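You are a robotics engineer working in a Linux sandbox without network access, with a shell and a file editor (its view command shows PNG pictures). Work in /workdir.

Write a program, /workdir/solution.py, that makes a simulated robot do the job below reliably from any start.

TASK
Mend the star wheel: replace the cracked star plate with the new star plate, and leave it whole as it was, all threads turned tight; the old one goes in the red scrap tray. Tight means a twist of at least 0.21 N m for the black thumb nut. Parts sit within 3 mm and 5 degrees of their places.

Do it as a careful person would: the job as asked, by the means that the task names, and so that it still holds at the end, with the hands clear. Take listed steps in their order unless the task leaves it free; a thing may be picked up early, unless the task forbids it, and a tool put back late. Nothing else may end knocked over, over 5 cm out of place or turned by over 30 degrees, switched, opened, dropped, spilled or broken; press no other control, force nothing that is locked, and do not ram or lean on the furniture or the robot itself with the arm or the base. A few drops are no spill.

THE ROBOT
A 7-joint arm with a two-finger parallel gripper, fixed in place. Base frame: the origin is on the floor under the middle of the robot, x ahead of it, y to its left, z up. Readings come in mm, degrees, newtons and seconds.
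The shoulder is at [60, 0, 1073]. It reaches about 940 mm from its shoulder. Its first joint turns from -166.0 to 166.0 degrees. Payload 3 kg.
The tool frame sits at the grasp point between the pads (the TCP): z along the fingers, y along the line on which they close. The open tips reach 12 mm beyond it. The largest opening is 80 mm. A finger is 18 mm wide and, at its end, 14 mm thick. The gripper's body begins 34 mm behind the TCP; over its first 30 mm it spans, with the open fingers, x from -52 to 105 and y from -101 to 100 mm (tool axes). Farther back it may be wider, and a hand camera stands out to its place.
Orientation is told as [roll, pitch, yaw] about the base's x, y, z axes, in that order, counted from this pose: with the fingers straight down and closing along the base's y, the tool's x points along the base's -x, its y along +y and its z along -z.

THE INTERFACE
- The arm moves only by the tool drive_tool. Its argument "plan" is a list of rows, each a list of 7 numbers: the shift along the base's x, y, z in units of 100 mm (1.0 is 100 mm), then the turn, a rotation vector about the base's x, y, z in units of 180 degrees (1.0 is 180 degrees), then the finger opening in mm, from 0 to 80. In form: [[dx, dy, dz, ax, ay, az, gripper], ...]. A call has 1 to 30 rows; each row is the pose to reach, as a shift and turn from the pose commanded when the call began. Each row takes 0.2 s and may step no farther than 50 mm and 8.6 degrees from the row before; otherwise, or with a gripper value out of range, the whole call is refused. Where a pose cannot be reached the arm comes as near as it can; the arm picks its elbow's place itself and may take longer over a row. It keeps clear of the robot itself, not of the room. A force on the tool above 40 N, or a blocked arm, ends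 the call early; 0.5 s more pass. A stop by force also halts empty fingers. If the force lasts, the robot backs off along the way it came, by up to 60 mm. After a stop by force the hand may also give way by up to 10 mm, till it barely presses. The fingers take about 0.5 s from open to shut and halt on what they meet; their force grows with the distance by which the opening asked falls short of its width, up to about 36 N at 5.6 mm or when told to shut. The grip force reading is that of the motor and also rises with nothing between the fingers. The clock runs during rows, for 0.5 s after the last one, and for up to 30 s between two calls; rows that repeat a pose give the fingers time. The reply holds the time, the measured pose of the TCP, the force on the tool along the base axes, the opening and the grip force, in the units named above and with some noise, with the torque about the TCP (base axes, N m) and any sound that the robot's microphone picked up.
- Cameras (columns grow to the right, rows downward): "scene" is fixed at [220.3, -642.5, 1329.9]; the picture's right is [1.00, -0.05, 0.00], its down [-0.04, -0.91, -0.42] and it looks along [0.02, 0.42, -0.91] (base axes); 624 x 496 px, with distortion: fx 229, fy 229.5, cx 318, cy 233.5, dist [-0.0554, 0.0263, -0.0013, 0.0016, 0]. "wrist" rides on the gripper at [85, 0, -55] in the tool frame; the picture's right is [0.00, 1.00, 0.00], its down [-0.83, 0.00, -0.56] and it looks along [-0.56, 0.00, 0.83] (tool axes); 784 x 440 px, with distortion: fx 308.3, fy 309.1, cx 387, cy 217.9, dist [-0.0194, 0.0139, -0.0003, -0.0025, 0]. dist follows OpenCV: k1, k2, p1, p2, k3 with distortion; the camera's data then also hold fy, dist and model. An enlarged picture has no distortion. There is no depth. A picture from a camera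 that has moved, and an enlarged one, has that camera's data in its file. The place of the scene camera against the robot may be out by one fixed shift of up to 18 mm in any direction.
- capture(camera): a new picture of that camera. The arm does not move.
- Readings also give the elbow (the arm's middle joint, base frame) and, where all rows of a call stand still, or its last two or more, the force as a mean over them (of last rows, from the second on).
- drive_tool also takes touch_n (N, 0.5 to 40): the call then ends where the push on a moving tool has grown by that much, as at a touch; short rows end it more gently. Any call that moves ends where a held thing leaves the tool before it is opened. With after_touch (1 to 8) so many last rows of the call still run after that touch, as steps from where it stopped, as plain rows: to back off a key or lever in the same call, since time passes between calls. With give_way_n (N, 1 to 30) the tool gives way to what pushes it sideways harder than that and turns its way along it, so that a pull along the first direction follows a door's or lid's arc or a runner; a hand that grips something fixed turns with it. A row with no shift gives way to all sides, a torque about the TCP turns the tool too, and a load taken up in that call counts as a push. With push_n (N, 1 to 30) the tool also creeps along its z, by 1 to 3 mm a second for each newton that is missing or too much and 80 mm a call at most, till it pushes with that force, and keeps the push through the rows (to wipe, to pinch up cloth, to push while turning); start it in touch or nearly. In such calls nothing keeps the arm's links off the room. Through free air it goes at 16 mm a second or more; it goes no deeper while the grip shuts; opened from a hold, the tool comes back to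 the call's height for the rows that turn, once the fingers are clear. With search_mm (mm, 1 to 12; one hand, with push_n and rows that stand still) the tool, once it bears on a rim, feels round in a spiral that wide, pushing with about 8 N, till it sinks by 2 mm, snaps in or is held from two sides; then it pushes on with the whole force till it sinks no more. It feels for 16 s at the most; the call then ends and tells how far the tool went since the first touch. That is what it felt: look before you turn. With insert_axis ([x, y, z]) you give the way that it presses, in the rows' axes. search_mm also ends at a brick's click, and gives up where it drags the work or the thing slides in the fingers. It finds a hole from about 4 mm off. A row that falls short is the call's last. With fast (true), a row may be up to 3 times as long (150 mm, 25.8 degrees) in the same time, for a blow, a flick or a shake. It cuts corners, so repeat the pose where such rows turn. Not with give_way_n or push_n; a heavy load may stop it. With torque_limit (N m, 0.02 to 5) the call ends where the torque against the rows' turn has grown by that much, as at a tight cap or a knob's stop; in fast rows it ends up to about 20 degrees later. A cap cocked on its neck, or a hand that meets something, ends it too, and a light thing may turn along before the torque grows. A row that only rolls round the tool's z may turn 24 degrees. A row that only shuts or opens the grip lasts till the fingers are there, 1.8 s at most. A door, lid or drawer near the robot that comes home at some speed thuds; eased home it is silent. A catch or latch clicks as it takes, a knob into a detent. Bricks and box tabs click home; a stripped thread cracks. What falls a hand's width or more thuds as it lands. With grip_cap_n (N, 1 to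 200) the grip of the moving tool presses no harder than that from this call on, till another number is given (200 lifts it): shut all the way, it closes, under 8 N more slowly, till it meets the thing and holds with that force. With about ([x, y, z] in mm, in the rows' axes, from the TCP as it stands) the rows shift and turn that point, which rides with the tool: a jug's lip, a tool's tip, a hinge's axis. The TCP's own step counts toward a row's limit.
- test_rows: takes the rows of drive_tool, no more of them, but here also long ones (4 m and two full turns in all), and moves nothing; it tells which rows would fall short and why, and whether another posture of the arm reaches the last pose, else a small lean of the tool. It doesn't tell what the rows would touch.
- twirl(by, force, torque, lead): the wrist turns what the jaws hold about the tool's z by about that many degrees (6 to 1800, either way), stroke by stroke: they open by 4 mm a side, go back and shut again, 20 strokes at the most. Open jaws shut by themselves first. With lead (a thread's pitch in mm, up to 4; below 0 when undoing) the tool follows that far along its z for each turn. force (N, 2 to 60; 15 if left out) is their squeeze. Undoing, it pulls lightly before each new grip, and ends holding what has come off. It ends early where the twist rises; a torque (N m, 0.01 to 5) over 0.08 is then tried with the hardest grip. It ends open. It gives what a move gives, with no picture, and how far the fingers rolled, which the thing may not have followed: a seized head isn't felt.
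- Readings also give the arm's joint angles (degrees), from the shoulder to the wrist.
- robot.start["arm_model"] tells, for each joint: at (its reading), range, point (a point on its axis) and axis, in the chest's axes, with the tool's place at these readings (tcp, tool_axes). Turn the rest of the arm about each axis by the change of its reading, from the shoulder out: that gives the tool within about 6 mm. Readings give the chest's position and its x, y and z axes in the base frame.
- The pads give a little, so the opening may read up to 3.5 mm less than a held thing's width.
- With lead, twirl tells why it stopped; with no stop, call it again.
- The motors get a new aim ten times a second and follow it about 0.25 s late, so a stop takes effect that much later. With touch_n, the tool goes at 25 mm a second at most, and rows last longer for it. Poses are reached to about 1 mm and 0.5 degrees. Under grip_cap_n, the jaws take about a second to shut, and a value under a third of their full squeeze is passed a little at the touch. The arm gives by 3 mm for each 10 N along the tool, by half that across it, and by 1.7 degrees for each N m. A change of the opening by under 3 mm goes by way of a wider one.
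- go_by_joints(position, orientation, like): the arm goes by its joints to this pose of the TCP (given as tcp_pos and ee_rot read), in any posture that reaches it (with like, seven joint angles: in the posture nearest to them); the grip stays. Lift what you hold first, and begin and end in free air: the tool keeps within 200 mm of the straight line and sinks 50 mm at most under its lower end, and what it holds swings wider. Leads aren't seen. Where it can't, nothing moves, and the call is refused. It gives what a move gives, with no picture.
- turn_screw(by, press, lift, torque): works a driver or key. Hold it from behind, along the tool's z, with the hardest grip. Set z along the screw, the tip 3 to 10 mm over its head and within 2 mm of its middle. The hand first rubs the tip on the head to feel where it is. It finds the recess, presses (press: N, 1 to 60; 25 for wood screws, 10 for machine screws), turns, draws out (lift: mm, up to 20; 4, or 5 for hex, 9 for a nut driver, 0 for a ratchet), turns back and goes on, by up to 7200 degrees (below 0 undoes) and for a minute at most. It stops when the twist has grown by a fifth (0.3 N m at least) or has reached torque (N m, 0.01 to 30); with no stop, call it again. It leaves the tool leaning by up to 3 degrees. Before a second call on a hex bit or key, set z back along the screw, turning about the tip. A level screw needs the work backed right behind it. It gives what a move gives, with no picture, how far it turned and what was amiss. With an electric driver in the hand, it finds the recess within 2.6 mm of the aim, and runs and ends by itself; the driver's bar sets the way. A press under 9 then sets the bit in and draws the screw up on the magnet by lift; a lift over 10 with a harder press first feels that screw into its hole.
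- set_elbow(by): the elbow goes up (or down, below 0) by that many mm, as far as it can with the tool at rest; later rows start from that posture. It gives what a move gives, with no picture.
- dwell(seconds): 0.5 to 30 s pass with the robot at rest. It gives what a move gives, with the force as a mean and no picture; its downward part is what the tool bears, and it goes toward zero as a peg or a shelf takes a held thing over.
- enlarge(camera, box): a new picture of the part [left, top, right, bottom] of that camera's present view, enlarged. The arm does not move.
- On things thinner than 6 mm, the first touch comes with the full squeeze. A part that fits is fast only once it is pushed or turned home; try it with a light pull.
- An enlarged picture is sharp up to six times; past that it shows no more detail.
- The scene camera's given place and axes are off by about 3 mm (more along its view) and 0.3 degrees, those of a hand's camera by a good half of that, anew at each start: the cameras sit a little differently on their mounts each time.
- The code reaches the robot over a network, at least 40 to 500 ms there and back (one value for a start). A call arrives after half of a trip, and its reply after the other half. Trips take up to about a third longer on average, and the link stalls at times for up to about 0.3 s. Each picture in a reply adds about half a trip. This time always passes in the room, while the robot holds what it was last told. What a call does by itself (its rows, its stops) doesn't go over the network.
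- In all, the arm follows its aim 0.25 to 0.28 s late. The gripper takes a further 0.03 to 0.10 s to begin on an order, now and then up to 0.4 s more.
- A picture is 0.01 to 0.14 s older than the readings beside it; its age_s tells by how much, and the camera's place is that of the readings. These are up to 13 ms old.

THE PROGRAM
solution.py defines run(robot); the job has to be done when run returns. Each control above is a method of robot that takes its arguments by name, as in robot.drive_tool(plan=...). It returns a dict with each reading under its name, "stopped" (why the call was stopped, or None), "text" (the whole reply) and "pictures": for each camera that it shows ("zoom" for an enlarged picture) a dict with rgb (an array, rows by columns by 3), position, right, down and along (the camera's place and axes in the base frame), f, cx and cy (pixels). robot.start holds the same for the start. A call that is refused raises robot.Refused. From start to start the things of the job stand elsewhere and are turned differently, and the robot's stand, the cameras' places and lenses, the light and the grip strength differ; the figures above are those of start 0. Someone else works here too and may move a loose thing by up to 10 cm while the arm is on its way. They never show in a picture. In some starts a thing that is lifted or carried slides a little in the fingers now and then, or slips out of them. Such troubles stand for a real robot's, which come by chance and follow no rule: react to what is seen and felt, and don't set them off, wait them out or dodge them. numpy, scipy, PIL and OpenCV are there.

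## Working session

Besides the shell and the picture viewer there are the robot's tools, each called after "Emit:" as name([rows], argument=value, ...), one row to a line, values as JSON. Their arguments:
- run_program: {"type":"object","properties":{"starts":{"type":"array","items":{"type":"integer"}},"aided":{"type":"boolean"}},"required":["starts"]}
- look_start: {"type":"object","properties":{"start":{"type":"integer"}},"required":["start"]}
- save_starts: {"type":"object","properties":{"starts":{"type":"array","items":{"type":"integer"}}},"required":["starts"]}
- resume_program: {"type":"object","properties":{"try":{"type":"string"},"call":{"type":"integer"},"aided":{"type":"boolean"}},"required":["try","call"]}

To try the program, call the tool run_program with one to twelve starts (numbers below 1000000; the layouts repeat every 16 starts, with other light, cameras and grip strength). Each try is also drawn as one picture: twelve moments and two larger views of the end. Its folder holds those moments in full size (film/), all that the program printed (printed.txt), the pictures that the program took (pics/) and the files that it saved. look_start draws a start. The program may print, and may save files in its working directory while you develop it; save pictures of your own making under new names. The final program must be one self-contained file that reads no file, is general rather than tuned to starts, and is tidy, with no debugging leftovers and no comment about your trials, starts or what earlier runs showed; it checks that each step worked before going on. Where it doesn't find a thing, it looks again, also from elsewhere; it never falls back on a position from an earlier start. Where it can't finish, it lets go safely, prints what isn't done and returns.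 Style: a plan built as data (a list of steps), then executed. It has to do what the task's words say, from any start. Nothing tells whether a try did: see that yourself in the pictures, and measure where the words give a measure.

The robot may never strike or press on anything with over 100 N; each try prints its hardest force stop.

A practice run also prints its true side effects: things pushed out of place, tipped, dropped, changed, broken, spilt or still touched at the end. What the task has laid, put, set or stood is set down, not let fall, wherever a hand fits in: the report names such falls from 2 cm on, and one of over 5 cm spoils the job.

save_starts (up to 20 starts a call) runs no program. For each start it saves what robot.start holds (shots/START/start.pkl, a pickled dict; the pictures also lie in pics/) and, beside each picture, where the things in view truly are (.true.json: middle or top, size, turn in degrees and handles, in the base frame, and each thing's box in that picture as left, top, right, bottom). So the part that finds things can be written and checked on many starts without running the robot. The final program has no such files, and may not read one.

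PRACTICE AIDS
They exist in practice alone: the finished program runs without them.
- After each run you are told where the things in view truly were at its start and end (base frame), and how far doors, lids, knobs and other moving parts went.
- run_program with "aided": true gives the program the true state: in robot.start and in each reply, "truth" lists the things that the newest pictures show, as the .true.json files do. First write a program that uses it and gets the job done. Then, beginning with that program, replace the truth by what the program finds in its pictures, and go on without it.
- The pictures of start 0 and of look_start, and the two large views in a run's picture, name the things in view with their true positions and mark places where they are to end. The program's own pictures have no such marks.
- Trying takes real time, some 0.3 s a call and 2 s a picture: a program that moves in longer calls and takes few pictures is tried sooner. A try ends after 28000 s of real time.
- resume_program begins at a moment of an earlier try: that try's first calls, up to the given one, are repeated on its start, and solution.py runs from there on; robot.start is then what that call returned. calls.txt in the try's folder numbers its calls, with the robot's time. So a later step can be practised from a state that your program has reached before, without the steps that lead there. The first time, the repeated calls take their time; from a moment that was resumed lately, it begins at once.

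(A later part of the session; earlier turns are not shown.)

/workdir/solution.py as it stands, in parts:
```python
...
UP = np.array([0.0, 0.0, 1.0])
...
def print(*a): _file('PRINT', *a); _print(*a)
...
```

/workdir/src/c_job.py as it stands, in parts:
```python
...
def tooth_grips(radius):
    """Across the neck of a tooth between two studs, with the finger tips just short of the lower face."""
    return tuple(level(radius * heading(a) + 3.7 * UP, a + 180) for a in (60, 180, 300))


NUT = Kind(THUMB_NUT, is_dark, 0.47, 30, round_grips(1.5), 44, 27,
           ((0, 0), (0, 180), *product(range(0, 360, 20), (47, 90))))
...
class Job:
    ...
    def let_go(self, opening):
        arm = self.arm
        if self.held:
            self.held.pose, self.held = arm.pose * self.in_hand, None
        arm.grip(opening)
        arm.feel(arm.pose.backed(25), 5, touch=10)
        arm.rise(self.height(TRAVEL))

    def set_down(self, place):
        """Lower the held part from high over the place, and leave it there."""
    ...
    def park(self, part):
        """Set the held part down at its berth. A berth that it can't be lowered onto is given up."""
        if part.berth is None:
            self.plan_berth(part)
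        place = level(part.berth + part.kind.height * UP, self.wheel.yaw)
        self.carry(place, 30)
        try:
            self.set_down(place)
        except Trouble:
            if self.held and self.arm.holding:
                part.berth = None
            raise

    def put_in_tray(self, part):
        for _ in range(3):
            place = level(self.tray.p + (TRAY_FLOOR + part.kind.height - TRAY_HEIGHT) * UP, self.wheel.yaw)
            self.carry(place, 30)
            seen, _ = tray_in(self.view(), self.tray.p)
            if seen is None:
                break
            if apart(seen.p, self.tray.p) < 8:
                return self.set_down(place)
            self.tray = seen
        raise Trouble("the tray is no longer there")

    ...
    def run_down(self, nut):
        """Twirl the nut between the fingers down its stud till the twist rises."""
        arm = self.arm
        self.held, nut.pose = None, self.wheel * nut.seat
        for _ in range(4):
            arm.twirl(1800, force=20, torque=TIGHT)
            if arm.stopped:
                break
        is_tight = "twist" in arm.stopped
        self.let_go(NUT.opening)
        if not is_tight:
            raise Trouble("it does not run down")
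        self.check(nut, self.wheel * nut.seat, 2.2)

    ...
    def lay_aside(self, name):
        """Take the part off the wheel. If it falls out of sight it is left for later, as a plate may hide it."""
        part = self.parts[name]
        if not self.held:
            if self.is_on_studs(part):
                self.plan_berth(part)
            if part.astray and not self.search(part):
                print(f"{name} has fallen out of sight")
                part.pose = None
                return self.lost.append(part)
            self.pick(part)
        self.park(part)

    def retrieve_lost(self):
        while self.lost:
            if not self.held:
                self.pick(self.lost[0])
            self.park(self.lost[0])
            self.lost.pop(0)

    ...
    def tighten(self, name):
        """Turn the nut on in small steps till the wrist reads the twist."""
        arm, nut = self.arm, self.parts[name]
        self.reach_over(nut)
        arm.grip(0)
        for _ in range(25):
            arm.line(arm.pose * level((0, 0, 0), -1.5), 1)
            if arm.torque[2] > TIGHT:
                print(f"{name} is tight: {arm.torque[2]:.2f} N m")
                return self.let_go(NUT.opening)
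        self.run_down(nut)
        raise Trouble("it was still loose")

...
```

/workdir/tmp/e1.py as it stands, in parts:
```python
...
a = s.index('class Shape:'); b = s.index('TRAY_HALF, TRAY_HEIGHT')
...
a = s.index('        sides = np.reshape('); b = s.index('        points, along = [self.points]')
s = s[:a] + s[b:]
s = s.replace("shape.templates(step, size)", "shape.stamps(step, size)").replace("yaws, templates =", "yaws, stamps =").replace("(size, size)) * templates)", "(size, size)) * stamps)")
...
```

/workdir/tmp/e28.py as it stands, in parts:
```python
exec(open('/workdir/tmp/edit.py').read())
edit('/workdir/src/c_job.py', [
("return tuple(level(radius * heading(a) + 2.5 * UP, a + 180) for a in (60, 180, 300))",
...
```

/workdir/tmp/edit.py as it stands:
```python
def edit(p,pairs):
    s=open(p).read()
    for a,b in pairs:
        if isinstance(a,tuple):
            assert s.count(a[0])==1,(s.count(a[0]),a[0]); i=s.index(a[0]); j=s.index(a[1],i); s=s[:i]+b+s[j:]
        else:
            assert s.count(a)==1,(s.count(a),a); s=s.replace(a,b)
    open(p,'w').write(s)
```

```bash
cd /workdir; for s in 2 8 13; do echo "--- $s"; grep -E "^==|PRINT|FUMBLE|seize|examine|berth" runs/028_start$s/log.txt | cut -c1-200 | awk '/== scrap/{exit} {print}' | grep -v "== lay_aside spacer"| head -70; done
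```

```text
--- 2
== survey
== locate_tray
== locate new plate
== lay_aside nut 1
  [40 70s] berth white plate [-150.  144.  -96.]
  [40 70s] berth nut 1 [-150.   -8.  -96.]
  [56 252s] FUMBLE [26.2 -7.1 70.6] r[  -0.5   -0.5 -158.5]
PRINT lay aside nut 1: (dropped on purpose)
  [71 280s] examine nut 1 close [26. -7. 63.] top share 0.51 [] | true [([5.3, -40.9, 15.8], 134), ([-18.6, 32.7, 8.8], 0), ([-18.7, -32.4, 8.8], 0)]
  [80 295s] examine nut 1 far [ 26.  -7. -96.] top share 0.93 [] | true [([5.3, -40.9, 15.8], 134), ([-18.6, 32.7, 8.8], 0), ([-18.7, -32.4, 8.8], 0)]
  [89 331s] examine nut 1 far [ 20.   0. -96.] top share 0.96 [([265.8, 12.5, -92.0], 47, -160)] | true [([5.3, -40.9, 15.8], 134), ([-18.6, 32.7, 8.8], 0), ([-18.7, -32.4, 8.8], 0)]
  [98 372s] examine nut 1 close [266.  13. -92.] top share 0.42 [] | true [([5.3, -40.9, 15.8], 134), ([-18.6, 32.7, 8.8], 0), ([-18.7, -32.4, 8.8], 0)]
  [107 388s] examine nut 1 far [-150.    0.  -96.] top share 0.93 [([-90.7, -7.8, -6.0], 47, -175), ([-108.5, -241.1, -92.9], 47, 173), ([-70.7, 28.4, -46.6], 47, -20)] | true [([5.3, -40.9, 15.8], 13
  [116 424s] examine nut 1 close [-91.  -8.  -6.] top share 0.54 [] | true [([5.3, -40.9, 15.8], 134), ([-18.6, 32.7, 8.8], 0), ([-18.7, -32.4, 8.8], 0)]
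  [125 441s] examine nut 1 close [-108. -241.  -93.] top share 0.44 [] | true [([5.3, -40.9, 15.8], 134), ([-18.6, 32.7, 8.8], 0), ([-18.7, -32.4, 8.8], 0)]
  [134 456s] examine nut 1 close [-71.  28. -47.] top share 0.93 [] | true [([5.3, -40.9, 15.8], 134), ([-18.6, 32.7, 8.8], 0), ([-18.7, -32.4, 8.8], 0)]
  [143 474s] examine nut 1 far [  20. -210.  -96.] top share 0.91 [] | true [([5.3, -40.9, 15.8], 134), ([-18.6, 32.7, 8.8], 0), ([-18.7, -32.4, 8.8], 0)]
  [152 505s] examine nut 1 far [ 20. 210. -96.] top share 0.93 [([225.7, 273.7, -80.5], 47, 161), ([245.2, 153.6, -83.5], 47, -178)] | true [([5.3, -40.9, 15.8], 134), ([-18.6, 32.7, 8.8], 0), ([-18.7
  [161 539s] examine nut 1 close [226. 274. -81.] top share 0.59 [] | true [([5.3, -40.9, 15.8], 134), ([-18.6, 32.7, 8.8], 0), ([-18.7, -32.4, 8.8], 0)]
  [170 552s] examine nut 1 close [245. 154. -83.] top share 0.77 [] | true [([5.3, -40.9, 15.8], 134), ([-18.6, 32.7, 8.8], 0), ([-18.7, -32.4, 8.8], 0)]
  [179 569s] examine nut 1 far [-150. -210.  -96.] top share 0.72 [([113.2, -204.8, -89.2], 47, 177), ([-113.2, -302.0, -87.4], 47, 177), ([-118.8, -238.1, -77.6], 47, 176)] | true [([5.3, -40.9, 15.8
  [188 602s] examine nut 1 close [ 113. -205.  -89.] top share 0.57 [] | true [([5.3, -40.9, 15.8], 134), ([-18.6, 32.7, 8.8], 0), ([-18.7, -32.4, 8.8], 0)]
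  [197 618s] examine nut 1 close [-113. -302.  -87.] top share 0.48 [] | true [([5.3, -40.9, 15.8], 134), ([-18.6, 32.7, 8.8], 0), ([-18.7, -32.4, 8.8], 0)]
  [206 632s] examine nut 1 close [-119. -238.  -78.] top share 0.49 [] | true [([5.3, -40.9, 15.8], 134), ([-18.6, 32.7, 8.8], 0), ([-18.7, -32.4, 8.8], 0)]
  [215 647s] examine nut 1 far [-150.  210.  -96.] top share 0.68 [([-8.6, 217.3, -92.5], 47, -180), ([-75.0, 7.7, -91.2], 47, 178), ([-32.2, 299.3, -84.7], 47, -169)] | true [([5.3, -40.9, 15.8], 134
  [224 677s] examine nut 1 close [ -9. 217. -93.] top share 0.41 [] | true [([5.3, -40.9, 15.8], 134), ([-18.6, 32.7, 8.8], 0), ([-18.7, -32.4, 8.8], 0)]
  [233 693s] examine nut 1 close [-75.   8. -91.] top share 0.55 [] | true [([5.3, -40.9, 15.8], 134), ([-18.6, 32.7, 8.8], 0), ([-18.7, -32.4, 8.8], 0)]
  [242 708s] examine nut 1 close [-32. 299. -85.] top share 0.45 [] | true [([5.3, -40.9, 15.8], 134), ([-18.6, 32.7, 8.8], 0), ([-18.7, -32.4, 8.8], 0)]
  [252 727s] examine nut 1 far [  20. -420.  -96.] top share 0.76 [([106.5, -249.1, -85.8], 47, -176), ([99.9, -294.5, -77.9], 47, 180), ([100.2, -313.2, -78.3], 47, 179)] | true [([5.3, -40.9, 15.8],
  [261 764s] examine nut 1 close [ 107. -249.  -86.] top share 0.54 [] | true [([5.3, -40.9, 15.8], 134), ([-18.6, 32.7, 8.8], 0), ([-18.7, -32.4, 8.8], 0)]
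  [270 779s] examine nut 1 close [ 100. -294.  -78.] top share 0.65 [] | true [([5.3, -40.9, 15.8], 134), ([-18.6, 32.7, 8.8], 0), ([-18.7, -32.4, 8.8], 0)]
  [279 793s] examine nut 1 close [ 100. -313.  -78.] top share 0.56 [] | true [([5.3, -40.9, 15.8], 134), ([-18.6, 32.7, 8.8], 0), ([-18.7, -32.4, 8.8], 0)]
  [288 810s] examine nut 1 far [ 20. 420. -96.] top share 0.62 [] | true [([5.3, -40.9, 15.8], 134), ([-18.6, 32.7, 8.8], 0), ([-18.7, -32.4, 8.8], 0)]
  [298 844s] examine nut 1 far [-150. -420.  -96.] top share 0.69 [([-110.7, -234.5, -93.5], 47, -172), ([-119.4, -301.6, -76.0], 47, -169), ([58.8, -380.9, -73.7], 90, 97)] | true [([5.3, -40.9, 15.8
  [307 870s] examine nut 1 close [-111. -234.  -94.] top share 0.45 [] | true [([5.3, -40.9, 15.8], 134), ([-18.6, 32.7, 8.8], 0), ([-18.7, -32.4, 8.8], 0)]
  [316 884s] examine nut 1 close [-119. -302.  -76.] top share 0.46 [] | true [([5.3, -40.9, 15.8], 134), ([-18.6, 32.7, 8.8], 0), ([-18.7, -32.4, 8.8], 0)]
  [325 899s] examine nut 1 close [  59. -381.  -74.] top share 0.57 [] | true [([5.3, -40.9, 15.8], 134), ([-18.6, 32.7, 8.8], 0), ([-18.7, -32.4, 8.8], 0)]
  [334 916s] examine nut 1 far [-150.  420.  -96.] top share 0.69 [([10.9, 329.9, -82.1], 47, -42), ([-31.5, 281.8, -94.1], 47, 179), ([-55.5, 341.5, -62.8], 47, 134)] | true [([5.3, -40.9, 15.8], 134
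  [343 944s] examine nut 1 close [ 11. 330. -82.] top share 0.42 [] | true [([5.3, -40.9, 15.8], 134), ([-18.6, 32.7, 8.8], 0), ([-18.7, -32.4, 8.8], 0)]
  [352 960s] examine nut 1 close [-31. 282. -94.] top share 0.41 [] | true [([5.3, -40.9, 15.8], 134), ([-18.6, 32.7, 8.8], 0), ([-18.7, -32.4, 8.8], 0)]
  [361 974s] examine nut 1 close [-56. 341. -63.] top share 0.48 [] | true [([5.3, -40.9, 15.8], 134), ([-18.6, 32.7, 8.8], 0), ([-18.7, -32.4, 8.8], 0)]
PRINT nut 1 has fallen out of sight
== lay_aside nut 2
  [364 981s] berth nut 2 [-125.  -85.  -96.]
== lay_aside nut 3
  [400 1209s] berth nut 3 [-190.  -65.  -96.]
== lay_aside white plate
  [435 1421s] berth white plate [-150.  144.  -96.]
  [468 1476s] berth spacer 1 [-212.   20.  -96.]
  [498 1528s] berth spacer 2 [-159. -147.  -96.]
  [528 1579s] berth spacer 3 [-170. -215.  -96.]
== retrieve_lost
  [567 1643s] examine nut 1 far [  0.   0. -96.] top share 0.97 [([-41.3, -137.4, -86.4], 180, -45), ([96.0, -182.4, -71.6], 47, 178), ([256.3, 23.6, -83.9], 47, -156)] | true [([-41.5, -137.0, -87.2]
  [576 1677s] examine nut 1 close [ -41. -137.  -86.] top share 0.94 [([-41.6, -137.2, -86.6], 180, -45)] | true [([-41.5, -137.0, -87.2], 180), ([-122.7, -83.9, -87.2], 0), ([-188.4, -64.7, -87.2], 0
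  [582 1692s] seize [ -42.6 -133.3  -79.1] r[  0.    0.  -75.1] tilt 0 span 27 clear 8.3
  [607 1749s] examine nut 1 close [-210. -420.  -87.] top share 0.90 [([-209.3, -420.7, -87.0], 180, -45)] | true [([-209.4, -420.3, -87.2], 180), ([-122.7, -83.9, -87.2], 0), ([-188.4, -64.7, -87.2],
  [607 1749s] seize [-209.3 -420.7  -78.5] r[ 14.4 -27.6  53.8] tilt 30 span 27 clear 2.2
  [633 1808s] examine nut 1 close [-213. -427.  -80.] top share 0.86 [([-211.4, -426.1, -81.3], 90, 54)] | true [([-211.5, -426.7, -81.2], 90), ([-122.7, -83.9, -87.2], 0), ([-188.4, -64.7, -87.2], 0)
  [633 1808s] seize [-215.3 -431.3  -78.5] r[ 14.1 -27.7  52.6] tilt 30 span 27 clear 2.2
  [660 1869s] examine nut 1 close [-208. -423.  -87.] top share 0.95 [([-207.6, -420.7, -88.0], 0, -45)] | true [([-207.3, -421.0, -87.2], 0), ([-122.7, -83.9, -87.2], 0), ([-188.4, -64.7, -87.2], 0)]
--- 8
== survey
== locate_tray
== locate new plate
== lay_aside nut 1
  [40 49s] berth white plate [-153.  141.  -96.]
  [40 49s] berth nut 1 [-150.   -9.  -96.]
  [59 220s] FUMBLE [ 4.9  1.4 36.1] r[   0.1   -0.5 -129.3]
PRINT lay aside nut 1: (dropped on purpose)
  [75 243s] examine nut 1 close [ 5.  1. 28.] top share 0.87 [] | true [([-32.8, -13.4, -41.7], 180), ([-18.7, 31.9, 8.3], 0), ([-18.7, -31.7, 8.3], 0)]
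  [84 255s] examine nut 1 far [  5.   1. -96.] top share 0.88 [([201.6, 80.4, -84.5], 47, 176), ([88.0, -178.2, -60.5], 47, 179)] | true [([-32.8, -13.4, -41.7], 180), ([-18.7, 31.9, 8.3], 0), ([-18.7
  [93 288s] examine nut 1 close [202.  80. -84.] top share 0.42 [] | true [([-32.8, -13.4, -41.7], 180), ([-18.7, 31.9, 8.3], 0), ([-18.7, -31.7, 8.3], 0)]
  [102 299s] examine nut 1 close [  88. -178.  -61.] top share 0.45 [] | true [([-32.8, -13.4, -41.7], 180), ([-18.7, 31.9, 8.3], 0), ([-18.7, -31.7, 8.3], 0)]
  [111 310s] examine nut 1 far [ 20.   0. -96.] top share 0.88 [([209.4, 74.0, -93.5], 47, -176), ([176.7, 99.0, -75.8], 47, -178), ([225.9, -3.0, -81.2], 90, -91)] | true [([-32.8, -13.4, -41.7], 180
  [120 346s] examine nut 1 close [209.  74. -93.] top share 0.42 [] | true [([-32.8, -13.4, -41.7], 180), ([-18.7, 31.9, 8.3], 0), ([-18.7, -31.7, 8.3], 0)]
  [129 356s] examine nut 1 close [177.  99. -76.] top share 0.46 [] | true [([-32.8, -13.4, -41.7], 180), ([-18.7, 31.9, 8.3], 0), ([-18.7, -31.7, 8.3], 0)]
  [138 367s] examine nut 1 close [226.  -3. -81.] top share 0.43 [] | true [([-32.8, -13.4, -41.7], 180), ([-18.7, 31.9, 8.3], 0), ([-18.7, -31.7, 8.3], 0)]
  [147 378s] examine nut 1 far [-150.   -0.  -96.] top share 0.89 [([-64.8, -3.8, -48.5], 47, 177), ([-92.6, 2.3, -13.1], 47, 178), ([108.3, -7.8, -92.7], 47, -5)] | true [([-32.8, -13.4, -41.7], 180)
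  [156 409s] examine nut 1 close [-65.  -4. -48.] top share 0.47 [] | true [([-32.8, -13.4, -41.7], 180), ([-18.7, 31.9, 8.3], 0), ([-18.7, -31.7, 8.3], 0)]
  [165 421s] examine nut 1 close [-93.   2. -13.] top share 0.49 [] | true [([-32.8, -13.4, -41.7], 180), ([-18.7, 31.9, 8.3], 0), ([-18.7, -31.7, 8.3], 0)]
  [174 433s] examine nut 1 close [108.  -8. -93.] top share 0.32 [] | true [([-32.8, -13.4, -41.7], 180), ([-18.7, 31.9, 8.3], 0), ([-18.7, -31.7, 8.3], 0)]
  [183 445s] examine nut 1 far [ 20. 210. -96.] top share 0.88 [([216.5, 232.1, -73.5], 47, 153)] | true [([-32.8, -13.4, -41.7], 180), ([-18.7, 31.9, 8.3], 0), ([-18.7, -31.7, 8.3], 0)]
  [192 472s] examine nut 1 close [217. 232. -74.] top share 0.55 [] | true [([-32.8, -13.4, -41.7], 180), ([-18.7, 31.9, 8.3], 0), ([-18.7, -31.7, 8.3], 0)]
  [202 486s] examine nut 1 far [  20. -210.  -96.] top share 0.86 [([-107.1, -243.6, -91.3], 90, 0), ([-116.7, -179.2, -70.5], 90, -1), ([-106.7, -287.3, -91.5], 90, 0)] | true [([-32.8, -13.4, -41.7]
  [211 512s] examine nut 1 close [-107. -244.  -91.] top share 0.54 [] | true [([-32.8, -13.4, -41.7], 180), ([-18.7, 31.9, 8.3], 0), ([-18.7, -31.7, 8.3], 0)]
  [220 522s] examine nut 1 close [-117. -179.  -71.] top share 0.46 [] | true [([-32.8, -13.4, -41.7], 180), ([-18.7, 31.9, 8.3], 0), ([-18.7, -31.7, 8.3], 0)]
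  [229 532s] examine nut 1 close [-107. -287.  -92.] top share 0.47 [] | true [([-32.8, -13.4, -41.7], 180), ([-18.7, 31.9, 8.3], 0), ([-18.7, -31.7, 8.3], 0)]
  [238 543s] examine nut 1 far [-150.  210.  -96.] top share 0.63 [([44.3, 200.5, -86.2], 47, 11), ([30.0, 201.2, -73.2], 47, 46)] | true [([-32.8, -13.4, -41.7], 180), ([-18.7, 31.9, 8.3], 0), ([-18.
  [247 570s] examine nut 1 close [ 44. 201. -86.] top share 0.35 [] | true [([-32.8, -13.4, -41.7], 180), ([-18.7, 31.9, 8.3], 0), ([-18.7, -31.7, 8.3], 0)]
  [256 580s] examine nut 1 close [ 30. 201. -73.] top share 0.39 [] | true [([-32.8, -13.4, -41.7], 180), ([-18.7, 31.9, 8.3], 0), ([-18.7, -31.7, 8.3], 0)]
  [266 594s] examine nut 1 far [-150. -210.  -96.] top share 0.70 [([-84.7, -6.6, -43.2], 47, 180), ([-108.5, -239.2, -91.9], 47, 177), ([-112.5, -301.8, -84.1], 47, 176)] | true [([-32.8, -13.4, -41.
  [275 616s] examine nut 1 close [-85.  -7. -43.] top share 0.50 [] | true [([-32.8, -13.4, -41.7], 180), ([-18.7, 31.9, 8.3], 0), ([-18.7, -31.7, 8.3], 0)]
  [284 630s] examine nut 1 close [-109. -239.  -92.] top share 0.53 [] | true [([-32.8, -13.4, -41.7], 180), ([-18.7, 31.9, 8.3], 0), ([-18.7, -31.7, 8.3], 0)]
  [293 640s] examine nut 1 close [-113. -302.  -84.] top share 0.48 [] | true [([-32.8, -13.4, -41.7], 180), ([-18.7, 31.9, 8.3], 0), ([-18.7, -31.7, 8.3], 0)]
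  [302 653s] examine nut 1 far [ 20. 420. -96.] top share 0.75 [([187.5, 363.3, -75.0], 47, 180), ([211.0, 413.4, -73.4], 90, 97)] | true [([-32.8, -13.4, -41.7], 180), ([-18.7, 31.9, 8.3], 0), ([-18.
  [311 687s] examine nut 1 close [187. 363. -75.] top share 0.54 [] | true [([-32.8, -13.4, -41.7], 180), ([-18.7, 31.9, 8.3], 0), ([-18.7, -31.7, 8.3], 0)]
  [320 696s] examine nut 1 close [211. 413. -73.] top share 0.51 [] | true [([-32.8, -13.4, -41.7], 180), ([-18.7, 31.9, 8.3], 0), ([-18.7, -31.7, 8.3], 0)]
  [330 712s] examine nut 1 far [  20. -420.  -96.] top share 0.82 [([-107.2, -339.3, -48.4], 90, 180), ([102.0, -332.8, -78.8], 47, -178), ([104.8, -269.0, -82.8], 47, -180)] | true [([-32.8, -13.4, -
  [339 736s] examine nut 1 close [-107. -339.  -48.] top share 0.41 [] | true [([-32.8, -13.4, -41.7], 180), ([-18.7, 31.9, 8.3], 0), ([-18.7, -31.7, 8.3], 0)]
  [348 746s] examine nut 1 close [ 102. -333.  -79.] top share 0.48 [] | true [([-32.8, -13.4, -41.7], 180), ([-18.7, 31.9, 8.3], 0), ([-18.7, -31.7, 8.3], 0)]
  [357 756s] examine nut 1 close [ 105. -269.  -83.] top share 0.41 [] | true [([-32.8, -13.4, -41.7], 180), ([-18.7, 31.9, 8.3], 0), ([-18.7, -31.7, 8.3], 0)]
  [367 769s] examine nut 1 far [-150.  420.  -96.] top share 0.68 [([-10.0, 338.5, -64.7], 47, -46), ([0.1, 333.5, -73.5], 47, -63)] | true [([-32.8, -13.4, -41.7], 180), ([-18.7, 31.9, 8.3], 0), ([-1
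  [376 800s] examine nut 1 close [-10. 338. -65.] top share 0.51 [] | true [([-32.8, -13.4, -41.7], 180), ([-18.7, 31.9, 8.3], 0), ([-18.7, -31.7, 8.3], 0)]
  [385 810s] examine nut 1 close [  0. 334. -74.] top share 0.51 [] | true [([-32.8, -13.4, -41.7], 180), ([-18.7, 31.9, 8.3], 0), ([-18.7, -31.7, 8.3], 0)]
  [395 826s] examine nut 1 far [-150. -420.  -96.] top share 0.61 [([-110.9, -273.5, -85.5], 47, -170)] | true [([-32.8, -13.4, -41.7], 180), ([-18.7, 31.9, 8.3], 0), ([-18.7, -31.7, 8.3], 0)]
  [404 849s] examine nut 1 close [-111. -273.  -85.] top share 0.52 [] | true [([-32.8, -13.4, -41.7], 180), ([-18.7, 31.9, 8.3], 0), ([-18.7, -31.7, 8.3], 0)]
PRINT nut 1 has fallen out of sight
== lay_aside nut 2
  [407 855s] berth nut 2 [-124.  -85.  -96.]
== lay_aside nut 3
  [444 1049s] berth nut 3 [-189.  -65.  -96.]
== lay_aside white plate
  [478 1242s] berth white plate [-153.  141.  -96.]
  [512 1284s] berth spacer 1 [-215.   11.  -96.]
  [548 1326s] berth spacer 2 [-161. -144.  -96.]
  [584 1368s] berth spacer 3 [-172. -212.  -96.]
== retrieve_lost
  [624 1413s] examine nut 1 far [  0.   0. -96.] top share 0.93 [([-32.4, -12.7, -41.9], 180, -45), ([201.1, 74.9, -84.7], 47, -180), ([209.7, 15.6, -83.0], 47, -174)] | true [([-32.8, -13.4, -41.7], 
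  [633 1444s] examine nut 1 close [-32. -13. -42.] top share 0.84 [([-32.5, -12.7, -42.0], 180, -45)] | true [([-32.8, -13.4, -41.7], 180), ([-123.3, -84.1, -87.7], 0), ([-188.4, -64.4, -87.7], 0)]
  [639 1459s] seize [-36.4 -13.8 -32.5] r[  3.9 -29.8  14.7] tilt 30 span 27 clear 4.2
PRINT retrieve lost: the fingers did not get round it
  [660 1488s] examine nut 1 close [-33. -13. -42.] top share 0.85 [([-32.6, -12.8, -41.6], 180, -45)] | true [([-32.8, -13.4, -41.7], 180), ([-123.3, -84.1, -87.7], 0), ([-188.4, -64.4, -87.7], 0)]
  [666 1502s] seize [-36.4 -11.8 -32.1] r[ -3.9 -29.8 -14.6] tilt 30 span 27 clear 1.3
  [693 1552s] examine nut 1 close [-156. -579.  -88.] top share 0.88 [([-155.8, -579.1, -87.5], 180, -45)] | true []
  [693 1552s] seize [-155.8 -579.1  -78.5] r[  9.5 -29.   35.5] tilt 30 span 27 clear 2.2
  [720 1602s] examine nut 1 close [-165. -585.  -81.] top share 0.90 [([-168.5, -576.9, -81.8], 90, 36)] | true [([-169.0, -577.0, -81.7], 90), ([-123.3, -84.1, -87.7], 0), ([-188.4, -64.4, -87.7], 0)
  [720 1602s] seize [-173.7 -580.8  -78.5] r[  9.5 -29.   35.6] tilt 30 span 27 clear 2.2
  [744 1648s] examine nut 1 close [-158. -581.  -87.] top share 0.87 [([-157.4, -580.8, -87.7], 0, -45)] | true [([-156.9, -580.5, -87.7], 0), ([-123.3, -84.1, -87.7], 0), ([-188.4, -64.4, -87.7], 0)]
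--- 13
== survey
== locate_tray
== locate new plate
== lay_aside nut 1
  [40 54s] berth white plate [-153.  141.  -96.]
  [40 54s] berth nut 1 [-150.   -9.  -96.]
  [57 229s] FUMBLE [27.8 -6.7 72.3] r[  -0.7   -0.3 -128.8]
PRINT lay aside nut 1: (dropped on purpose)
  [72 253s] examine nut 1 close [28. -7. 64.] top share 0.58 [] | true [([4.7, -24.0, 16.3], 129), ([-18.7, 31.8, 8.3], 0), ([-18.6, -31.9, 8.3], 0)]
  [81 266s] examine nut 1 far [ 28.  -7. -96.] top share 0.96 [([308.1, -6.8, -90.9], 47, -144), ([90.8, -176.3, -64.2], 47, 177)] | true [([4.7, -24.0, 16.3], 129), ([-18.7, 31.8, 8.3], 0), ([-18.6, 
  [90 299s] examine nut 1 close [308.  -7. -91.] top share 0.65 [] | true [([4.7, -24.0, 16.3], 129), ([-18.7, 31.8, 8.3], 0), ([-18.6, -31.9, 8.3], 0)]
  [99 312s] examine nut 1 close [  91. -176.  -64.] top share 0.50 [] | true [([4.7, -24.0, 16.3], 129), ([-18.7, 31.8, 8.3], 0), ([-18.6, -31.9, 8.3], 0)]
  [108 324s] examine nut 1 far [ 20.   0. -96.] top share 0.97 [([295.2, 7.0, -83.9], 47, -144), ([301.6, -1.1, -86.9], 47, -142), ([88.4, -174.1, -61.1], 47, -177)] | true [([4.7, -24.0, 16.3], 129),
  [117 362s] examine nut 1 close [295.   7. -84.] top share 0.65 [] | true [([4.7, -24.0, 16.3], 129), ([-18.7, 31.8, 8.3], 0), ([-18.6, -31.9, 8.3], 0)]
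  [126 373s] examine nut 1 close [302.  -1. -87.] top share 0.58 [] | true [([4.7, -24.0, 16.3], 129), ([-18.7, 31.8, 8.3], 0), ([-18.6, -31.9, 8.3], 0)]
  [135 385s] examine nut 1 close [  88. -174.  -61.] top share 0.50 [] | true [([4.7, -24.0, 16.3], 129), ([-18.7, 31.8, 8.3], 0), ([-18.6, -31.9, 8.3], 0)]
  [144 396s] examine nut 1 far [-150.   -0.  -96.] top share 0.93 [([-31.1, 72.6, -57.9], 90, 126), ([-110.0, -212.1, -92.3], 47, 175), ([-40.8, 65.6, -56.1], 90, -55)] | true [([4.7, -24.0, 16.3], 12
  [153 430s] examine nut 1 close [-31.  73. -58.] top share 0.92 [] | true [([4.7, -24.0, 16.3], 129), ([-18.7, 31.8, 8.3], 0), ([-18.6, -31.9, 8.3], 0)]
  [162 445s] examine nut 1 close [-110. -212.  -92.] top share 0.45 [] | true [([4.7, -24.0, 16.3], 129), ([-18.7, 31.8, 8.3], 0), ([-18.6, -31.9, 8.3], 0)]
  [171 456s] examine nut 1 close [-41.  66. -56.] top share 0.94 [] | true [([4.7, -24.0, 16.3], 129), ([-18.7, 31.8, 8.3], 0), ([-18.6, -31.9, 8.3], 0)]
  [180 470s] examine nut 1 far [  20. -210.  -96.] top share 0.94 [([87.8, -317.6, -59.6], 47, 179), ([87.8, -226.6, -59.5], 47, 177), ([97.7, -181.4, -73.5], 47, 175)] | true [([4.7, -24.0, 16.3], 12
  [189 503s] examine nut 1 close [  88. -318.  -60.] top share 0.52 [] | true [([4.7, -24.0, 16.3], 129), ([-18.7, 31.8, 8.3], 0), ([-18.6, -31.9, 8.3], 0)]
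  [198 514s] examine nut 1 close [  88. -227.  -60.] top share 0.43 [] | true [([4.7, -24.0, 16.3], 129), ([-18.7, 31.8, 8.3], 0), ([-18.6, -31.9, 8.3], 0)]
  [207 524s] examine nut 1 close [  98. -181.  -73.] top share 0.55 [] | true [([4.7, -24.0, 16.3], 129), ([-18.7, 31.8, 8.3], 0), ([-18.6, -31.9, 8.3], 0)]
  [216 536s] examine nut 1 far [ 20. 210. -96.] top share 0.94 [([218.6, 287.1, -79.5], 47, 173), ([195.9, 269.1, -80.6], 47, 177), ([222.7, 200.7, -79.0], 47, -162)] | true [([4.7, -24.0, 16.3], 129)
  [226 568s] examine nut 1 close [219. 287. -79.] top share 0.55 [] | true [([4.7, -24.0, 16.3], 129), ([-18.7, 31.8, 8.3], 0), ([-18.6, -31.9, 8.3], 0)]
  [235 579s] examine nut 1 close [196. 269. -81.] top share 0.55 [] | true [([4.7, -24.0, 16.3], 129), ([-18.7, 31.8, 8.3], 0), ([-18.6, -31.9, 8.3], 0)]
  [244 590s] examine nut 1 close [223. 201. -79.] top share 0.50 [] | true [([4.7, -24.0, 16.3], 129), ([-18.7, 31.8, 8.3], 0), ([-18.6, -31.9, 8.3], 0)]
  [254 606s] examine nut 1 far [-150. -210.  -96.] top share 0.68 [([-113.5, -301.7, -85.4], 47, 178), ([-120.0, -238.4, -73.9], 47, 177), ([-78.5, -0.1, -84.4], 47, 177)] | true [([4.7, -24.0, 16.3],
  [263 638s] examine nut 1 close [-114. -302.  -85.] top share 0.47 [] | true [([4.7, -24.0, 16.3], 129), ([-18.7, 31.8, 8.3], 0), ([-18.6, -31.9, 8.3], 0)]
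  [273 651s] examine nut 1 close [-120. -238.  -74.] top share 0.48 [] | true [([4.7, -24.0, 16.3], 129), ([-18.7, 31.8, 8.3], 0), ([-18.6, -31.9, 8.3], 0)]
  [282 662s] examine nut 1 close [-79.  -0. -84.] top share 0.57 [] | true [([4.7, -24.0, 16.3], 129), ([-18.7, 31.8, 8.3], 0), ([-18.6, -31.9, 8.3], 0)]
  [291 674s] examine nut 1 far [-150.  210.  -96.] top share 0.69 [([-26.9, 305.3, -92.0], 47, -171), ([-26.6, 224.1, -72.2], 47, -171), ([-8.6, 71.0, -47.5], 47, -40)] | true [([4.7, -24.0, 16.3], 12
  [300 706s] examine nut 1 close [-27. 305. -92.] top share 0.39 [] | true [([4.7, -24.0, 16.3], 129), ([-18.7, 31.8, 8.3], 0), ([-18.6, -31.9, 8.3], 0)]
  [309 720s] examine nut 1 close [-27. 224. -72.] top share 0.46 [] | true [([4.7, -24.0, 16.3], 129), ([-18.7, 31.8, 8.3], 0), ([-18.6, -31.9, 8.3], 0)]
  [318 733s] examine nut 1 close [ -9.  71. -48.] top share 0.90 [] | true [([4.7, -24.0, 16.3], 129), ([-18.7, 31.8, 8.3], 0), ([-18.6, -31.9, 8.3], 0)]
  [328 750s] examine nut 1 far [  20. -420.  -96.] top share 0.89 [([-116.3, -340.6, -52.6], 90, 0), ([21.5, -158.4, -84.6], 47, -90), ([-0.6, -157.3, -86.0], 47, -90)] | true [([4.7, -24.0, 16.3], 12
  [337 776s] examine nut 1 close [-116. -341.  -53.] top share 0.47 [] | true [([4.7, -24.0, 16.3], 129), ([-18.7, 31.8, 8.3], 0), ([-18.6, -31.9, 8.3], 0)]
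  [346 787s] examine nut 1 close [  22. -158.  -85.] top share 0.55 [] | true [([4.7, -24.0, 16.3], 129), ([-18.7, 31.8, 8.3], 0), ([-18.6, -31.9, 8.3], 0)]
  [355 798s] examine nut 1 close [  -1. -157.  -86.] top share 0.54 [] | true [([4.7, -24.0, 16.3], 129), ([-18.7, 31.8, 8.3], 0), ([-18.6, -31.9, 8.3], 0)]
  [364 811s] examine nut 1 far [ 20. 420. -96.] top share 0.59 [] | true [([4.7, -24.0, 16.3], 129), ([-18.7, 31.8, 8.3], 0), ([-18.6, -31.9, 8.3], 0)]
  [374 847s] examine nut 1 far [-150. -420.  -96.] top share 0.71 [([-113.9, -298.8, -85.0], 47, -177), ([-113.6, -243.0, -84.7], 47, -172), ([-29.7, -385.8, -57.5], 90, -86)] | true [([4.7, -24.0, 16
  [383 871s] examine nut 1 close [-114. -299.  -85.] top share 0.50 [] | true [([4.7, -24.0, 16.3], 129), ([-18.7, 31.8, 8.3], 0), ([-18.6, -31.9, 8.3], 0)]
  [392 882s] examine nut 1 close [-114. -243.  -85.] top share 0.47 [] | true [([4.7, -24.0, 16.3], 129), ([-18.7, 31.8, 8.3], 0), ([-18.6, -31.9, 8.3], 0)]
  [401 893s] examine nut 1 close [ -30. -386.  -58.] top share 0.46 [] | true [([4.7, -24.0, 16.3], 129), ([-18.7, 31.8, 8.3], 0), ([-18.6, -31.9, 8.3], 0)]
  [411 908s] examine nut 1 far [-150.  420.  -96.] top share 0.68 [([36.5, 332.0, -92.4], 47, 169), ([-36.1, 289.1, -80.7], 47, 170), ([12.4, 328.7, -85.4], 47, -44)] | true [([4.7, -24.0, 16.3], 129)
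  [420 934s] examine nut 1 close [ 36. 332. -92.] top share 0.40 [] | true [([4.7, -24.0, 16.3], 129), ([-18.7, 31.8, 8.3], 0), ([-18.6, -31.9, 8.3], 0)]
  [429 946s] examine nut 1 close [-36. 289. -81.] top share 0.38 [] | true [([4.7, -24.0, 16.3], 129), ([-18.7, 31.8, 8.3], 0), ([-18.6, -31.9, 8.3], 0)]
  [438 957s] examine nut 1 close [ 12. 329. -85.] top share 0.46 [] | true [([4.7, -24.0, 16.3], 129), ([-18.7, 31.8, 8.3], 0), ([-18.6, -31.9, 8.3], 0)]
PRINT nut 1 has fallen out of sight
== lay_aside nut 2
  [441 964s] berth nut 2 [-124.  -85.  -96.]
== lay_aside nut 3
  [480 1178s] berth nut 3 [-189.  -65.  -96.]
== lay_aside white plate
  [519 1392s] berth white plate [-153.  147.  -96.]
  [554 1437s] berth spacer 1 [-212.   19.  -96.]
  [588 1482s] berth spacer 2 [-161. -145.  -96.]
  [621 1526s] berth spacer 3 [-164. -215.  -96.]
== retrieve_lost
  [661 1578s] examine nut 1 far [  0.   0. -96.] top share 0.93 [([52.6, 208.1, -81.9], 47, -141), ([54.2, -56.9, -41.2], 47, 0), ([89.3, -176.1, -63.0], 47, 178)] | true [([50.7, -54.4, -35.7], 87), 
  [670 1606s] examine nut 1 close [ 53. 208. -82.] top share 0.37 [] | true [([50.7, -54.4, -35.7], 87), ([-122.5, -83.7, -87.7], 0), ([-188.2, -66.1, -87.7], 0)]
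  [679 1619s] examine nut 1 close [ 54. -57. -41.] top share 0.82 [([51.1, -54.7, -35.8], 90, 40)] | true [([50.7, -54.4, -35.7], 87), ([-122.5, -83.7, -87.7], 0), ([-188.2, -66.1, -87.7], 0)]
  [685 1636s] seize [ 51.1 -54.7 -29.2] r[  6.6  14.  -49.8] tilt 15 span 16 clear 18.3
  [712 1688s] examine nut 1 close [-159. -582.  -82.] top share 0.89 [([-159.5, -582.4, -81.6], 90, 36)] | true [([-159.0, -582.2, -81.7], 90), ([-122.5, -83.7, -87.7], 0), ([-188.2, -66.1, -87.7], 0)
  [712 1688s] seize [-164.8 -586.3  -78.5] r[  9.5 -29.   35.4] tilt 30 span 27 clear 2.2
  [736 1736s] examine nut 1 close [-158. -582.  -86.] top share 0.96 [([-156.9, -581.5, -87.5], 0, -45)] | true [([-156.9, -581.5, -87.7], 0), ([-122.5, -83.7, -87.7], 0), ([-188.2, -66.1, -87.7], 0)]
```

```bash
cd /workdir; for s in 2 8 13; do echo "--- $s"; awk '/hold (white|new|cracked)/{p=1} /^==/{p=0} p' runs/028_start$s/log.txt | grep -E "hold|regard|down|drive_tool" | cut -c1-170; done
```

```text
--- 2
  [448 1442s] hold white plate w 43.9 [67.6 -0.3 -3.4] r[ 0.3 -0.1  0. ]
  [451 1446s] regard [68.5  0.2 -3.1] r[ 0.2  0.1 -0.1] share 0.96/0.96 was [67.6 -0.3 -3.4] r[ 0.3 -0.1  0. ] w 43.9
  [452 1450s] drive_tool at [-217.7  144.3   69.2] r[-0.2 -0.3  0.1] F [-0.2, -1.5, -1.1] T [-0.06, 0.07, -0.02] w 43.9   ['heard: thud']
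  [453 1450s] regard [68.6  0.2 -3.1] r[ 0.2  0.1 -0.1] share 0.93/0.93 was [68.5  0.2 -3.1] r[ 0.2  0.1 -0.1] w 43.9
  [456 1455s] regard [68.6  0.2 -3.1] r[ 0.2  0.1 -0.1] share 0.95/0.95 was [68.6  0.2 -3.1] r[ 0.2  0.1 -0.1] w 43.9
  [459 1462s] drive_tool at [-218.6  144.2  -82.4] r[-0.3 -0.   0. ] F [1.2, -0.4, -0.1] T [-0.1, 0.06, 0.0] w 43.9  stopped in row 8: TOUCH 
  [459 1462s] down: dz 0.5 part at [-150.   144.4  -85.5] r[-0.1  0.1 -0. ]
  [701 1943s] hold cracked plate w 33.9 [67.5  0.1 -3.7] r[-0.1 -0.3  0.2]
  [705 1951s] regard [67.6  0.4 -3.7] r[-0.2 -0.1  0.3] share 0.91/0.91 was [67.5  0.1 -3.7] r[-0.1 -0.3  0.2] w 33.9
  [707 1955s] regard [67.6  0.4 -3.7] r[-0.2 -0.2  0.1] share 0.86/0.86 was [67.6  0.4 -3.7] r[-0.2 -0.1  0.3] w 33.9
  [712 1963s] regard [67.6  0.4 -3.7] r[-0.2 -0.2  0. ] share 0.91/0.91 was [67.6  0.4 -3.7] r[-0.2 -0.2  0.1] w 33.9
  [715 1971s] drive_tool at [ -72.3 -271.4  -77.2] r[ 0.1  0.2 -0.1] F [-0.8, -0.1, 0.0] T [-0.07, 0.08, -0.06] w 33.9  stopped in row 9: TOUCH 
  [715 1971s] down: dz 0.8 part at [  -4.7 -271.1  -81.2] r[-0.1  0.  -0. ]
  [734 2003s] hold new plate w 34.3 [67.1  0.1 -3.1] r[-0.1 -0.2  0.2]
  [737 2008s] regard [67.2  0.3 -2.3] r[-0.2 -0.4 -0. ] share 0.81/0.81 was [67.1  0.1 -3.1] r[-0.1 -0.2  0.2] w 34.3
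  [739 2011s] regard [67.3  0.2 -2.6] r[-0.1  0.2  0. ] share 0.88/0.88 was [67.2  0.3 -2.3] r[-0.2 -0.4 -0. ] w 34.3
  [744 2018s] regard [67.3  0.2 -2.6] r[-0.1  0.2 -0. ] share 0.88/0.88 was [67.3  0.2 -2.6] r[-0.1  0.2  0. ] w 34.3
  [750 2033s] drive_tool at [-67.5  -0.7 -47. ] r[ 0.3 -0.6 -0.2] F [-0.4, 0.1, 0.6] T [-0.06, 0.04, 0.01] w 34.3  stopped in row 8: TOUCH 
  [750 2033s] down: dz 0.6 part at [ -0.2  -0.6 -48.9] r[ 0.2 -0.4 -0.2]
  [864 2227s] hold white plate w 43.8 [67.4  0.4 -3.3] r[ 0.2 -0.   0.3]
  [867 2231s] regard [68.6  0.  -2.8] r[ 0.2  0.2 -0.2] share 0.96/0.96 was [67.4  0.4 -3.3] r[ 0.2 -0.   0.3] w 43.8
  [869 2234s] regard [68.5  0.  -2.9] r[ 0.1  0.3 -0.3] share 0.91/0.91 was [68.6  0.  -2.8] r[ 0.2  0.2 -0.2] w 43.7
  [874 2241s] regard [68.5  0.  -2.9] r[ 0.1  0.3 -0.2] share 0.94/0.94 was [68.5  0.  -2.9] r[ 0.1  0.3 -0.3] w 43.7
  [878 2251s] drive_tool at [-69.1  -0.8   3.1] r[-0.1 -0.3  0.5] F [-0.4, -0.7, 1.5] T [-0.07, -0.04, 0.01] w 43.7  stopped in row 10: TOUCH 
  [878 2251s] down: dz 0.5 part at [-0.6 -0.2  0.5] r[ 0.  -0.   0.3]
--- 8
  [491 1258s] hold white plate w 43.5 [67.8 -0.1 -3.6] r[-0.1  0.1 -0.3]
  [494 1261s] regard [68.5 -0.1 -3. ] r[-0.2  0.2 -0.3] share 0.92/0.92 was [67.8 -0.1 -3.6] r[-0.1  0.1 -0.3] w 43.4
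  [496 1263s] regard [68.5 -0.2 -3. ] r[-0.2  0.3 -0.3] share 0.89/0.89 was [68.5 -0.1 -3. ] r[-0.2  0.2 -0.3] w 43.4
  [499 1266s] regard [68.5 -0.2 -3.1] r[-0.2  0.3 -0.4] share 0.91/0.91 was [68.5 -0.2 -3. ] r[-0.2  0.3 -0.3] w 43.4
  [503 1272s] drive_tool at [-221.3  140.4  -82.9] r[ 0.2 -0.1  0.2] F [0.1, 0.0, -0.7] T [0.01, 0.13, -0.04] w 43.4  stopped in row 9: TOUCH 
  [503 1272s] down: dz 0.3 part at [-152.8  140.5  -85.9] r[-0.   0.2 -0.1]
  [790 1708s] hold cracked plate w 34.3 [67.3 -0.1 -4.2] r[-0.1 -0.3 -0. ]
  [794 1714s] regard [68.3  0.2 -8.5] r[-0.   2.8  0.2] share 0.50/0.95 was [67.3 -0.1 -4.2] r[-0.1 -0.3 -0. ] w 34.3
  [796 1720s] regard [68.3  0.2 -9. ] r[-0.   3.2  0.1] share 0.94/0.94 was [68.3  0.2 -8.5] r[-0.   2.8  0.2] w 34.3
  [801 1724s] regard [68.4  0.2 -9.5] r[-0.1  3.5 -0.1] share 0.88/0.88 was [68.3  0.2 -9. ] r[-0.   3.2  0.1] w 34.3
  [807 1732s] drive_tool at [ -70.5 -269.4  -76.1] r[-0.2 -3.8  0. ] F [0.5, -0.4, -1.5] T [-0.04, 0.07, 0.01] w 34.3  stopped in row 10: TOUCH 
  [807 1732s] down: dz 0.6 part at [  -1.7 -269.2  -81. ] r[-0.2 -0.3 -0. ]
  [824 1755s] hold new plate w 34.0 [67.1  0.3 -3.9] r[ 0.4 -0.1  0.1]
  [827 1758s] regard [68.3 -0.8 -3.3] r[ 0.5  0.2 -0.7] share 0.86/0.86 was [67.1  0.3 -3.9] r[ 0.4 -0.1  0.1] w 34.0
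  [829 1760s] regard [68.2 -0.6 -3.3] r[ 0.6  0.2 -0.5] share 0.84/0.84 was [68.3 -0.8 -3.3] r[ 0.5  0.2 -0.7] w 34.0
  [834 1765s] regard [68.4 -0.7 -3.5] r[ 0.5  0.3 -0.6] share 0.92/0.92 was [68.2 -0.6 -3.3] r[ 0.6  0.2 -0.5] w 34.0
  [841 1778s] drive_tool at [-68.3  -0.7 -46.6] r[-0.3 -0.3  0.4] F [0.8, -0.3, 0.6] T [0.01, -0.06, 0.05] w 34.0  stopped in row 9: TOUCH 
  [841 1778s] down: dz 0.2 part at [  0.1  -0.9 -49.7] r[ 0.2 -0.  -0.2]
  [955 1920s] hold white plate w 43.8 [67.9  0.1 -3.7] r[-0.2 -0.3  0.1]
  [958 1924s] regard [68.4 -0.2 -3.6] r[-0.4 -0.1 -0.1] share 0.93/0.93 was [67.9  0.1 -3.7] r[-0.2 -0.3  0.1] w 43.8
  [960 1926s] regard [68.3 -0.1 -3.6] r[-0.4 -0.  -0.1] share 0.92/0.92 was [68.4 -0.2 -3.6] r[-0.4 -0.1 -0.1] w 43.8
  [964 1930s] regard [68.4 -0.1 -3.6] r[-0.4 -0.  -0.2] share 0.92/0.92 was [68.3 -0.1 -3.6] r[-0.4 -0.  -0.1] w 43.8
  [971 1940s] drive_tool at [-68.8   0.4   4.1] r[ 0.2 -0.1  0.4] F [0.0, -0.3, 0.0] T [0.03, 0.07, 0.04] w 43.8  stopped in row 10: TOUCH 
  [971 1940s] down: dz 0.4 part at [-0.4  0.9  0.6] r[-0.2 -0.1  0.3]
--- 13
  [531 1408s] hold white plate w 43.6 [67.8 -0.1 -3.5] r[ 0.  -0.1 -0.1]
  [534 1411s] regard [68.7 -0.  -3.1] r[ 0.1  0.1 -0.3] share 0.93/0.93 was [67.8 -0.1 -3.5] r[ 0.  -0.1 -0.1] w 43.7
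  [535 1414s] drive_tool at [-222.4  144.5   67.5] r[0.1 0.1 0.3] F [-0.2, 1.1, -1.3] T [-0.1, 0.05, 0.01] w 43.7   ['heard: thud']
  [536 1414s] regard [68.7 -0.1 -3. ] r[ 0.1  0.  -0.4] share 0.91/0.91 was [68.7 -0.  -3.1] r[ 0.1  0.1 -0.3] w 43.7
  [539 1417s] regard [68.8 -0.1 -3.1] r[ 0.   0.1 -0.4] share 0.94/0.94 was [68.7 -0.1 -3. ] r[ 0.1  0.  -0.4] w 43.7
  [545 1425s] drive_tool at [-221.9  146.2  -82.6] r[ 0.  -0.1  0.4] F [1.0, 0.5, -0.1] T [-0.11, 0.05, 0.0] w 43.7  stopped in row 9: TOUCH 
  [545 1425s] down: dz 0.4 part at [-153.2  146.6  -85.5] r[ 0. -0. -0.]
  [780 1800s] hold cracked plate w 34.6 [66.9 -0.5 -3.6] r[ 0.3 -0.3 -0.2]
  [784 1806s] regard [67.4 -0.2 -3.3] r[ 0.1 -0.2 -0.5] share 0.88/0.88 was [66.9 -0.5 -3.6] r[ 0.3 -0.3 -0.2] w 34.3
  [786 1809s] regard [67.5 -0.2 -3.3] r[ 0.2 -0.3 -0.3] share 0.94/0.94 was [67.4 -0.2 -3.3] r[ 0.1 -0.2 -0.5] w 34.3
  [791 1815s] regard [67.4 -0.1 -3.3] r[ 0.1 -0.3 -0.5] share 0.89/0.89 was [67.5 -0.2 -3.3] r[ 0.2 -0.3 -0.3] w 34.3
  [796 1822s] drive_tool at [ -71.4 -272.6  -77.9] r[-0.2  0.4  0.3] F [0.4, 0.0, 0.7] T [-0.08, 0.08, 0.0] w 34.3  stopped in row 8: TOUCH 
  [796 1822s] down: dz 0.4 part at [  -4.  -272.4  -81.7] r[-0.1  0.1 -0.2]
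  [812 1846s] hold new plate w 34.3 [67.2 -0.1 -3.7] r[ 0.2 -0.1 -0. ]
  [815 1850s] regard [67.4  0.1 -3.6] r[ 0.2 -0.1 -0.1] share 0.89/0.89 was [67.2 -0.1 -3.7] r[ 0.2 -0.1 -0. ] w 34.3
  [817 1852s] regard [67.4  0.1 -3.6] r[ 0.2 -0.1 -0.1] share 0.90/0.90 was [67.4  0.1 -3.6] r[ 0.2 -0.1 -0.1] w 34.3
  [819 1855s] regard [67.4  0.1 -3.6] r[ 0.2 -0.1 -0.2] share 0.90/0.90 was [67.4  0.1 -3.6] r[ 0.2 -0.1 -0.1] w 34.3
  [823 1866s] drive_tool at [-67.7   0.1 -45.9] r[-0.4 -0.   0.5] F [-0.4, -0.2, 0.6] T [-0.01, 0.05, 0.0] w 34.3  stopped in row 8: TOUCH 
  [823 1866s] down: dz 0.4 part at [ -0.2   0.8 -49.5] r[-0.2 -0.1  0.3]
  [932 2017s] hold white plate w 44.0 [67.3 -0.2 -3.1] r[ 0.1 -0.2  0.1]
  [935 2021s] regard [68.7  0.  -2.6] r[ 0.1 -0.1 -0.1] share 0.94/0.94 was [67.3 -0.2 -3.1] r[ 0.1 -0.2  0.1] w 44.0
  [937 2024s] regard [68.6  0.1 -2.6] r[ 0.  -0.  -0.1] share 0.91/0.91 was [68.7  0.  -2.6] r[ 0.1 -0.1 -0.1] w 44.0
  [939 2027s] regard [68.6  0.  -2.6] r[-0.   0.  -0.2] share 0.95/0.95 was [68.6  0.1 -2.6] r[ 0.  -0.  -0.1] w 44.0
  [944 2035s] drive_tool at [-68.4  -0.8   3.1] r[0.1 0.  0.5] F [-0.1, -0.2, 0.3] T [-0.09, -0.01, 0.03] w 44.0  stopped in row 8: TOUCH 
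  [944 2035s] down: dz 0.5 part at [ 0.2 -0.1  0.5] r[0.1 0.  0.3]
```

```bash
cd /workdir; cat > tmp/e29.py <<'E'
exec(open('/workdir/tmp/edit.py').read())
edit('/workdir/src/c_job.py', [
("+ 3.7 * UP", "+ 3.2 * UP"),
("""                part.pose = None
                return self.lost.append(part)
""", """                part.pose = None
                self.lost.append(part)
                return
"""),
("""                return self.set_down(place)
""", """                self.set_down(place)
                return
"""),
("""                return self.let_go(NUT.opening)
""", """                self.let_go(NUT.opening)
                return
"""),
("""    def retrieve_lost(self):
""", """    def retrieve_lost(self):
        \"\"\"Look again for what fell out of sight, now that the wheel is open.\"\"\"
"""),
])
E
python3 tmp/e29.py; ./build.sh final; cat > tmp/lint.py <<'E'
import ast, re, collections
s = open('/workdir/solution.py').read(); t = ast.parse(s)
words = collections.Counter(re.findall(r'[A-Za-z_][A-Za-z_0-9]*', re.sub(r'#.*|""".*?"""', '', s)))
defs = set()
for n in ast.walk(t):
    if isinstance(n, (ast.FunctionDef, ast.ClassDef)): defs.add(n.name)
    if isinstance(n, ast.Name) and isinstance(n.ctx, ast.Store): defs.add(n.id)
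    if isinstance(n, ast.Attribute) and isinstance(n.ctx, ast.Store): defs.add(n.attr)
    if isinstance(n, ast.alias): defs.add(n.asname or n.name)
print('once:', [d for d in defs if words[d] < 2])
for f in ast.walk(t):
    if isinstance(f, ast.FunctionDef):
        loads = {n.id for n in ast.walk(f) if isinstance(n, ast.Name) and isinstance(n.ctx, ast.Load)}
        st = {n.id for n in ast.walk(f) if isinstance(n, ast.Name) and isinstance(n.ctx, ast.Store)} | {a.arg for a in f.args.args}
        u = st - loads - {'_', 'self'}
        if u: print(f.name, u)
print('long:', [i+1 for i, l in enumerate(s.split('\n')) if len(l) > 120], 'lines', s.count('\n'))
E
python3 tmp/lint.py; grep -n -i -E "start|trial|run |truth|debug" solution.py | cut -c1-150
```

```text
once: ['__mul__']
is_green {'ground'}
long: [] lines 1316
198:TRAY_RIM = np.array([TRAY_HALF * heading(a) + run * heading(a + 90)
199:                     for a in range(0, 360, 90) for run in np.linspace(-TRAY_HALF, TRAY_HALF, 45)])
331:def fit(views, shape, start, slack, reaches=(8, 5, 3, 2, 2), mount=None):
343:        pose = start.nudged(x[:6])
350:        traced = [(v, t) for v in views if (t := trace(v, shape, start.nudged(x[:6]), reach))]
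352:            return start, 0.0, mount
362:    return start.nudged(x[:6]), float(share), None if mount is None else mount.nudged(x[6:])
376:        self.note(robot.start)
379:        self.mount = self.pose.inv() * View.given_pose(robot.start["pictures"]["wrist"])
380:        self.shoulder = robot.start["chest position"] + np.array(robot.start["arm_model"]["point"][1])
435:        start, way = np.array(ends[0]), np.subtract(ends[1], ends[0])
443:            angle, radius, z, yaw, *lean = start + way * k / rows
593:    fits = [fit([view], kind.shape, start, slack, (6, 4, 3, 2, 2)) for start in guesses]
1056:    def start_thread(self, nut):
1074:            raise Trouble("it does not run down")
1250:            self.start_thread(part)
```

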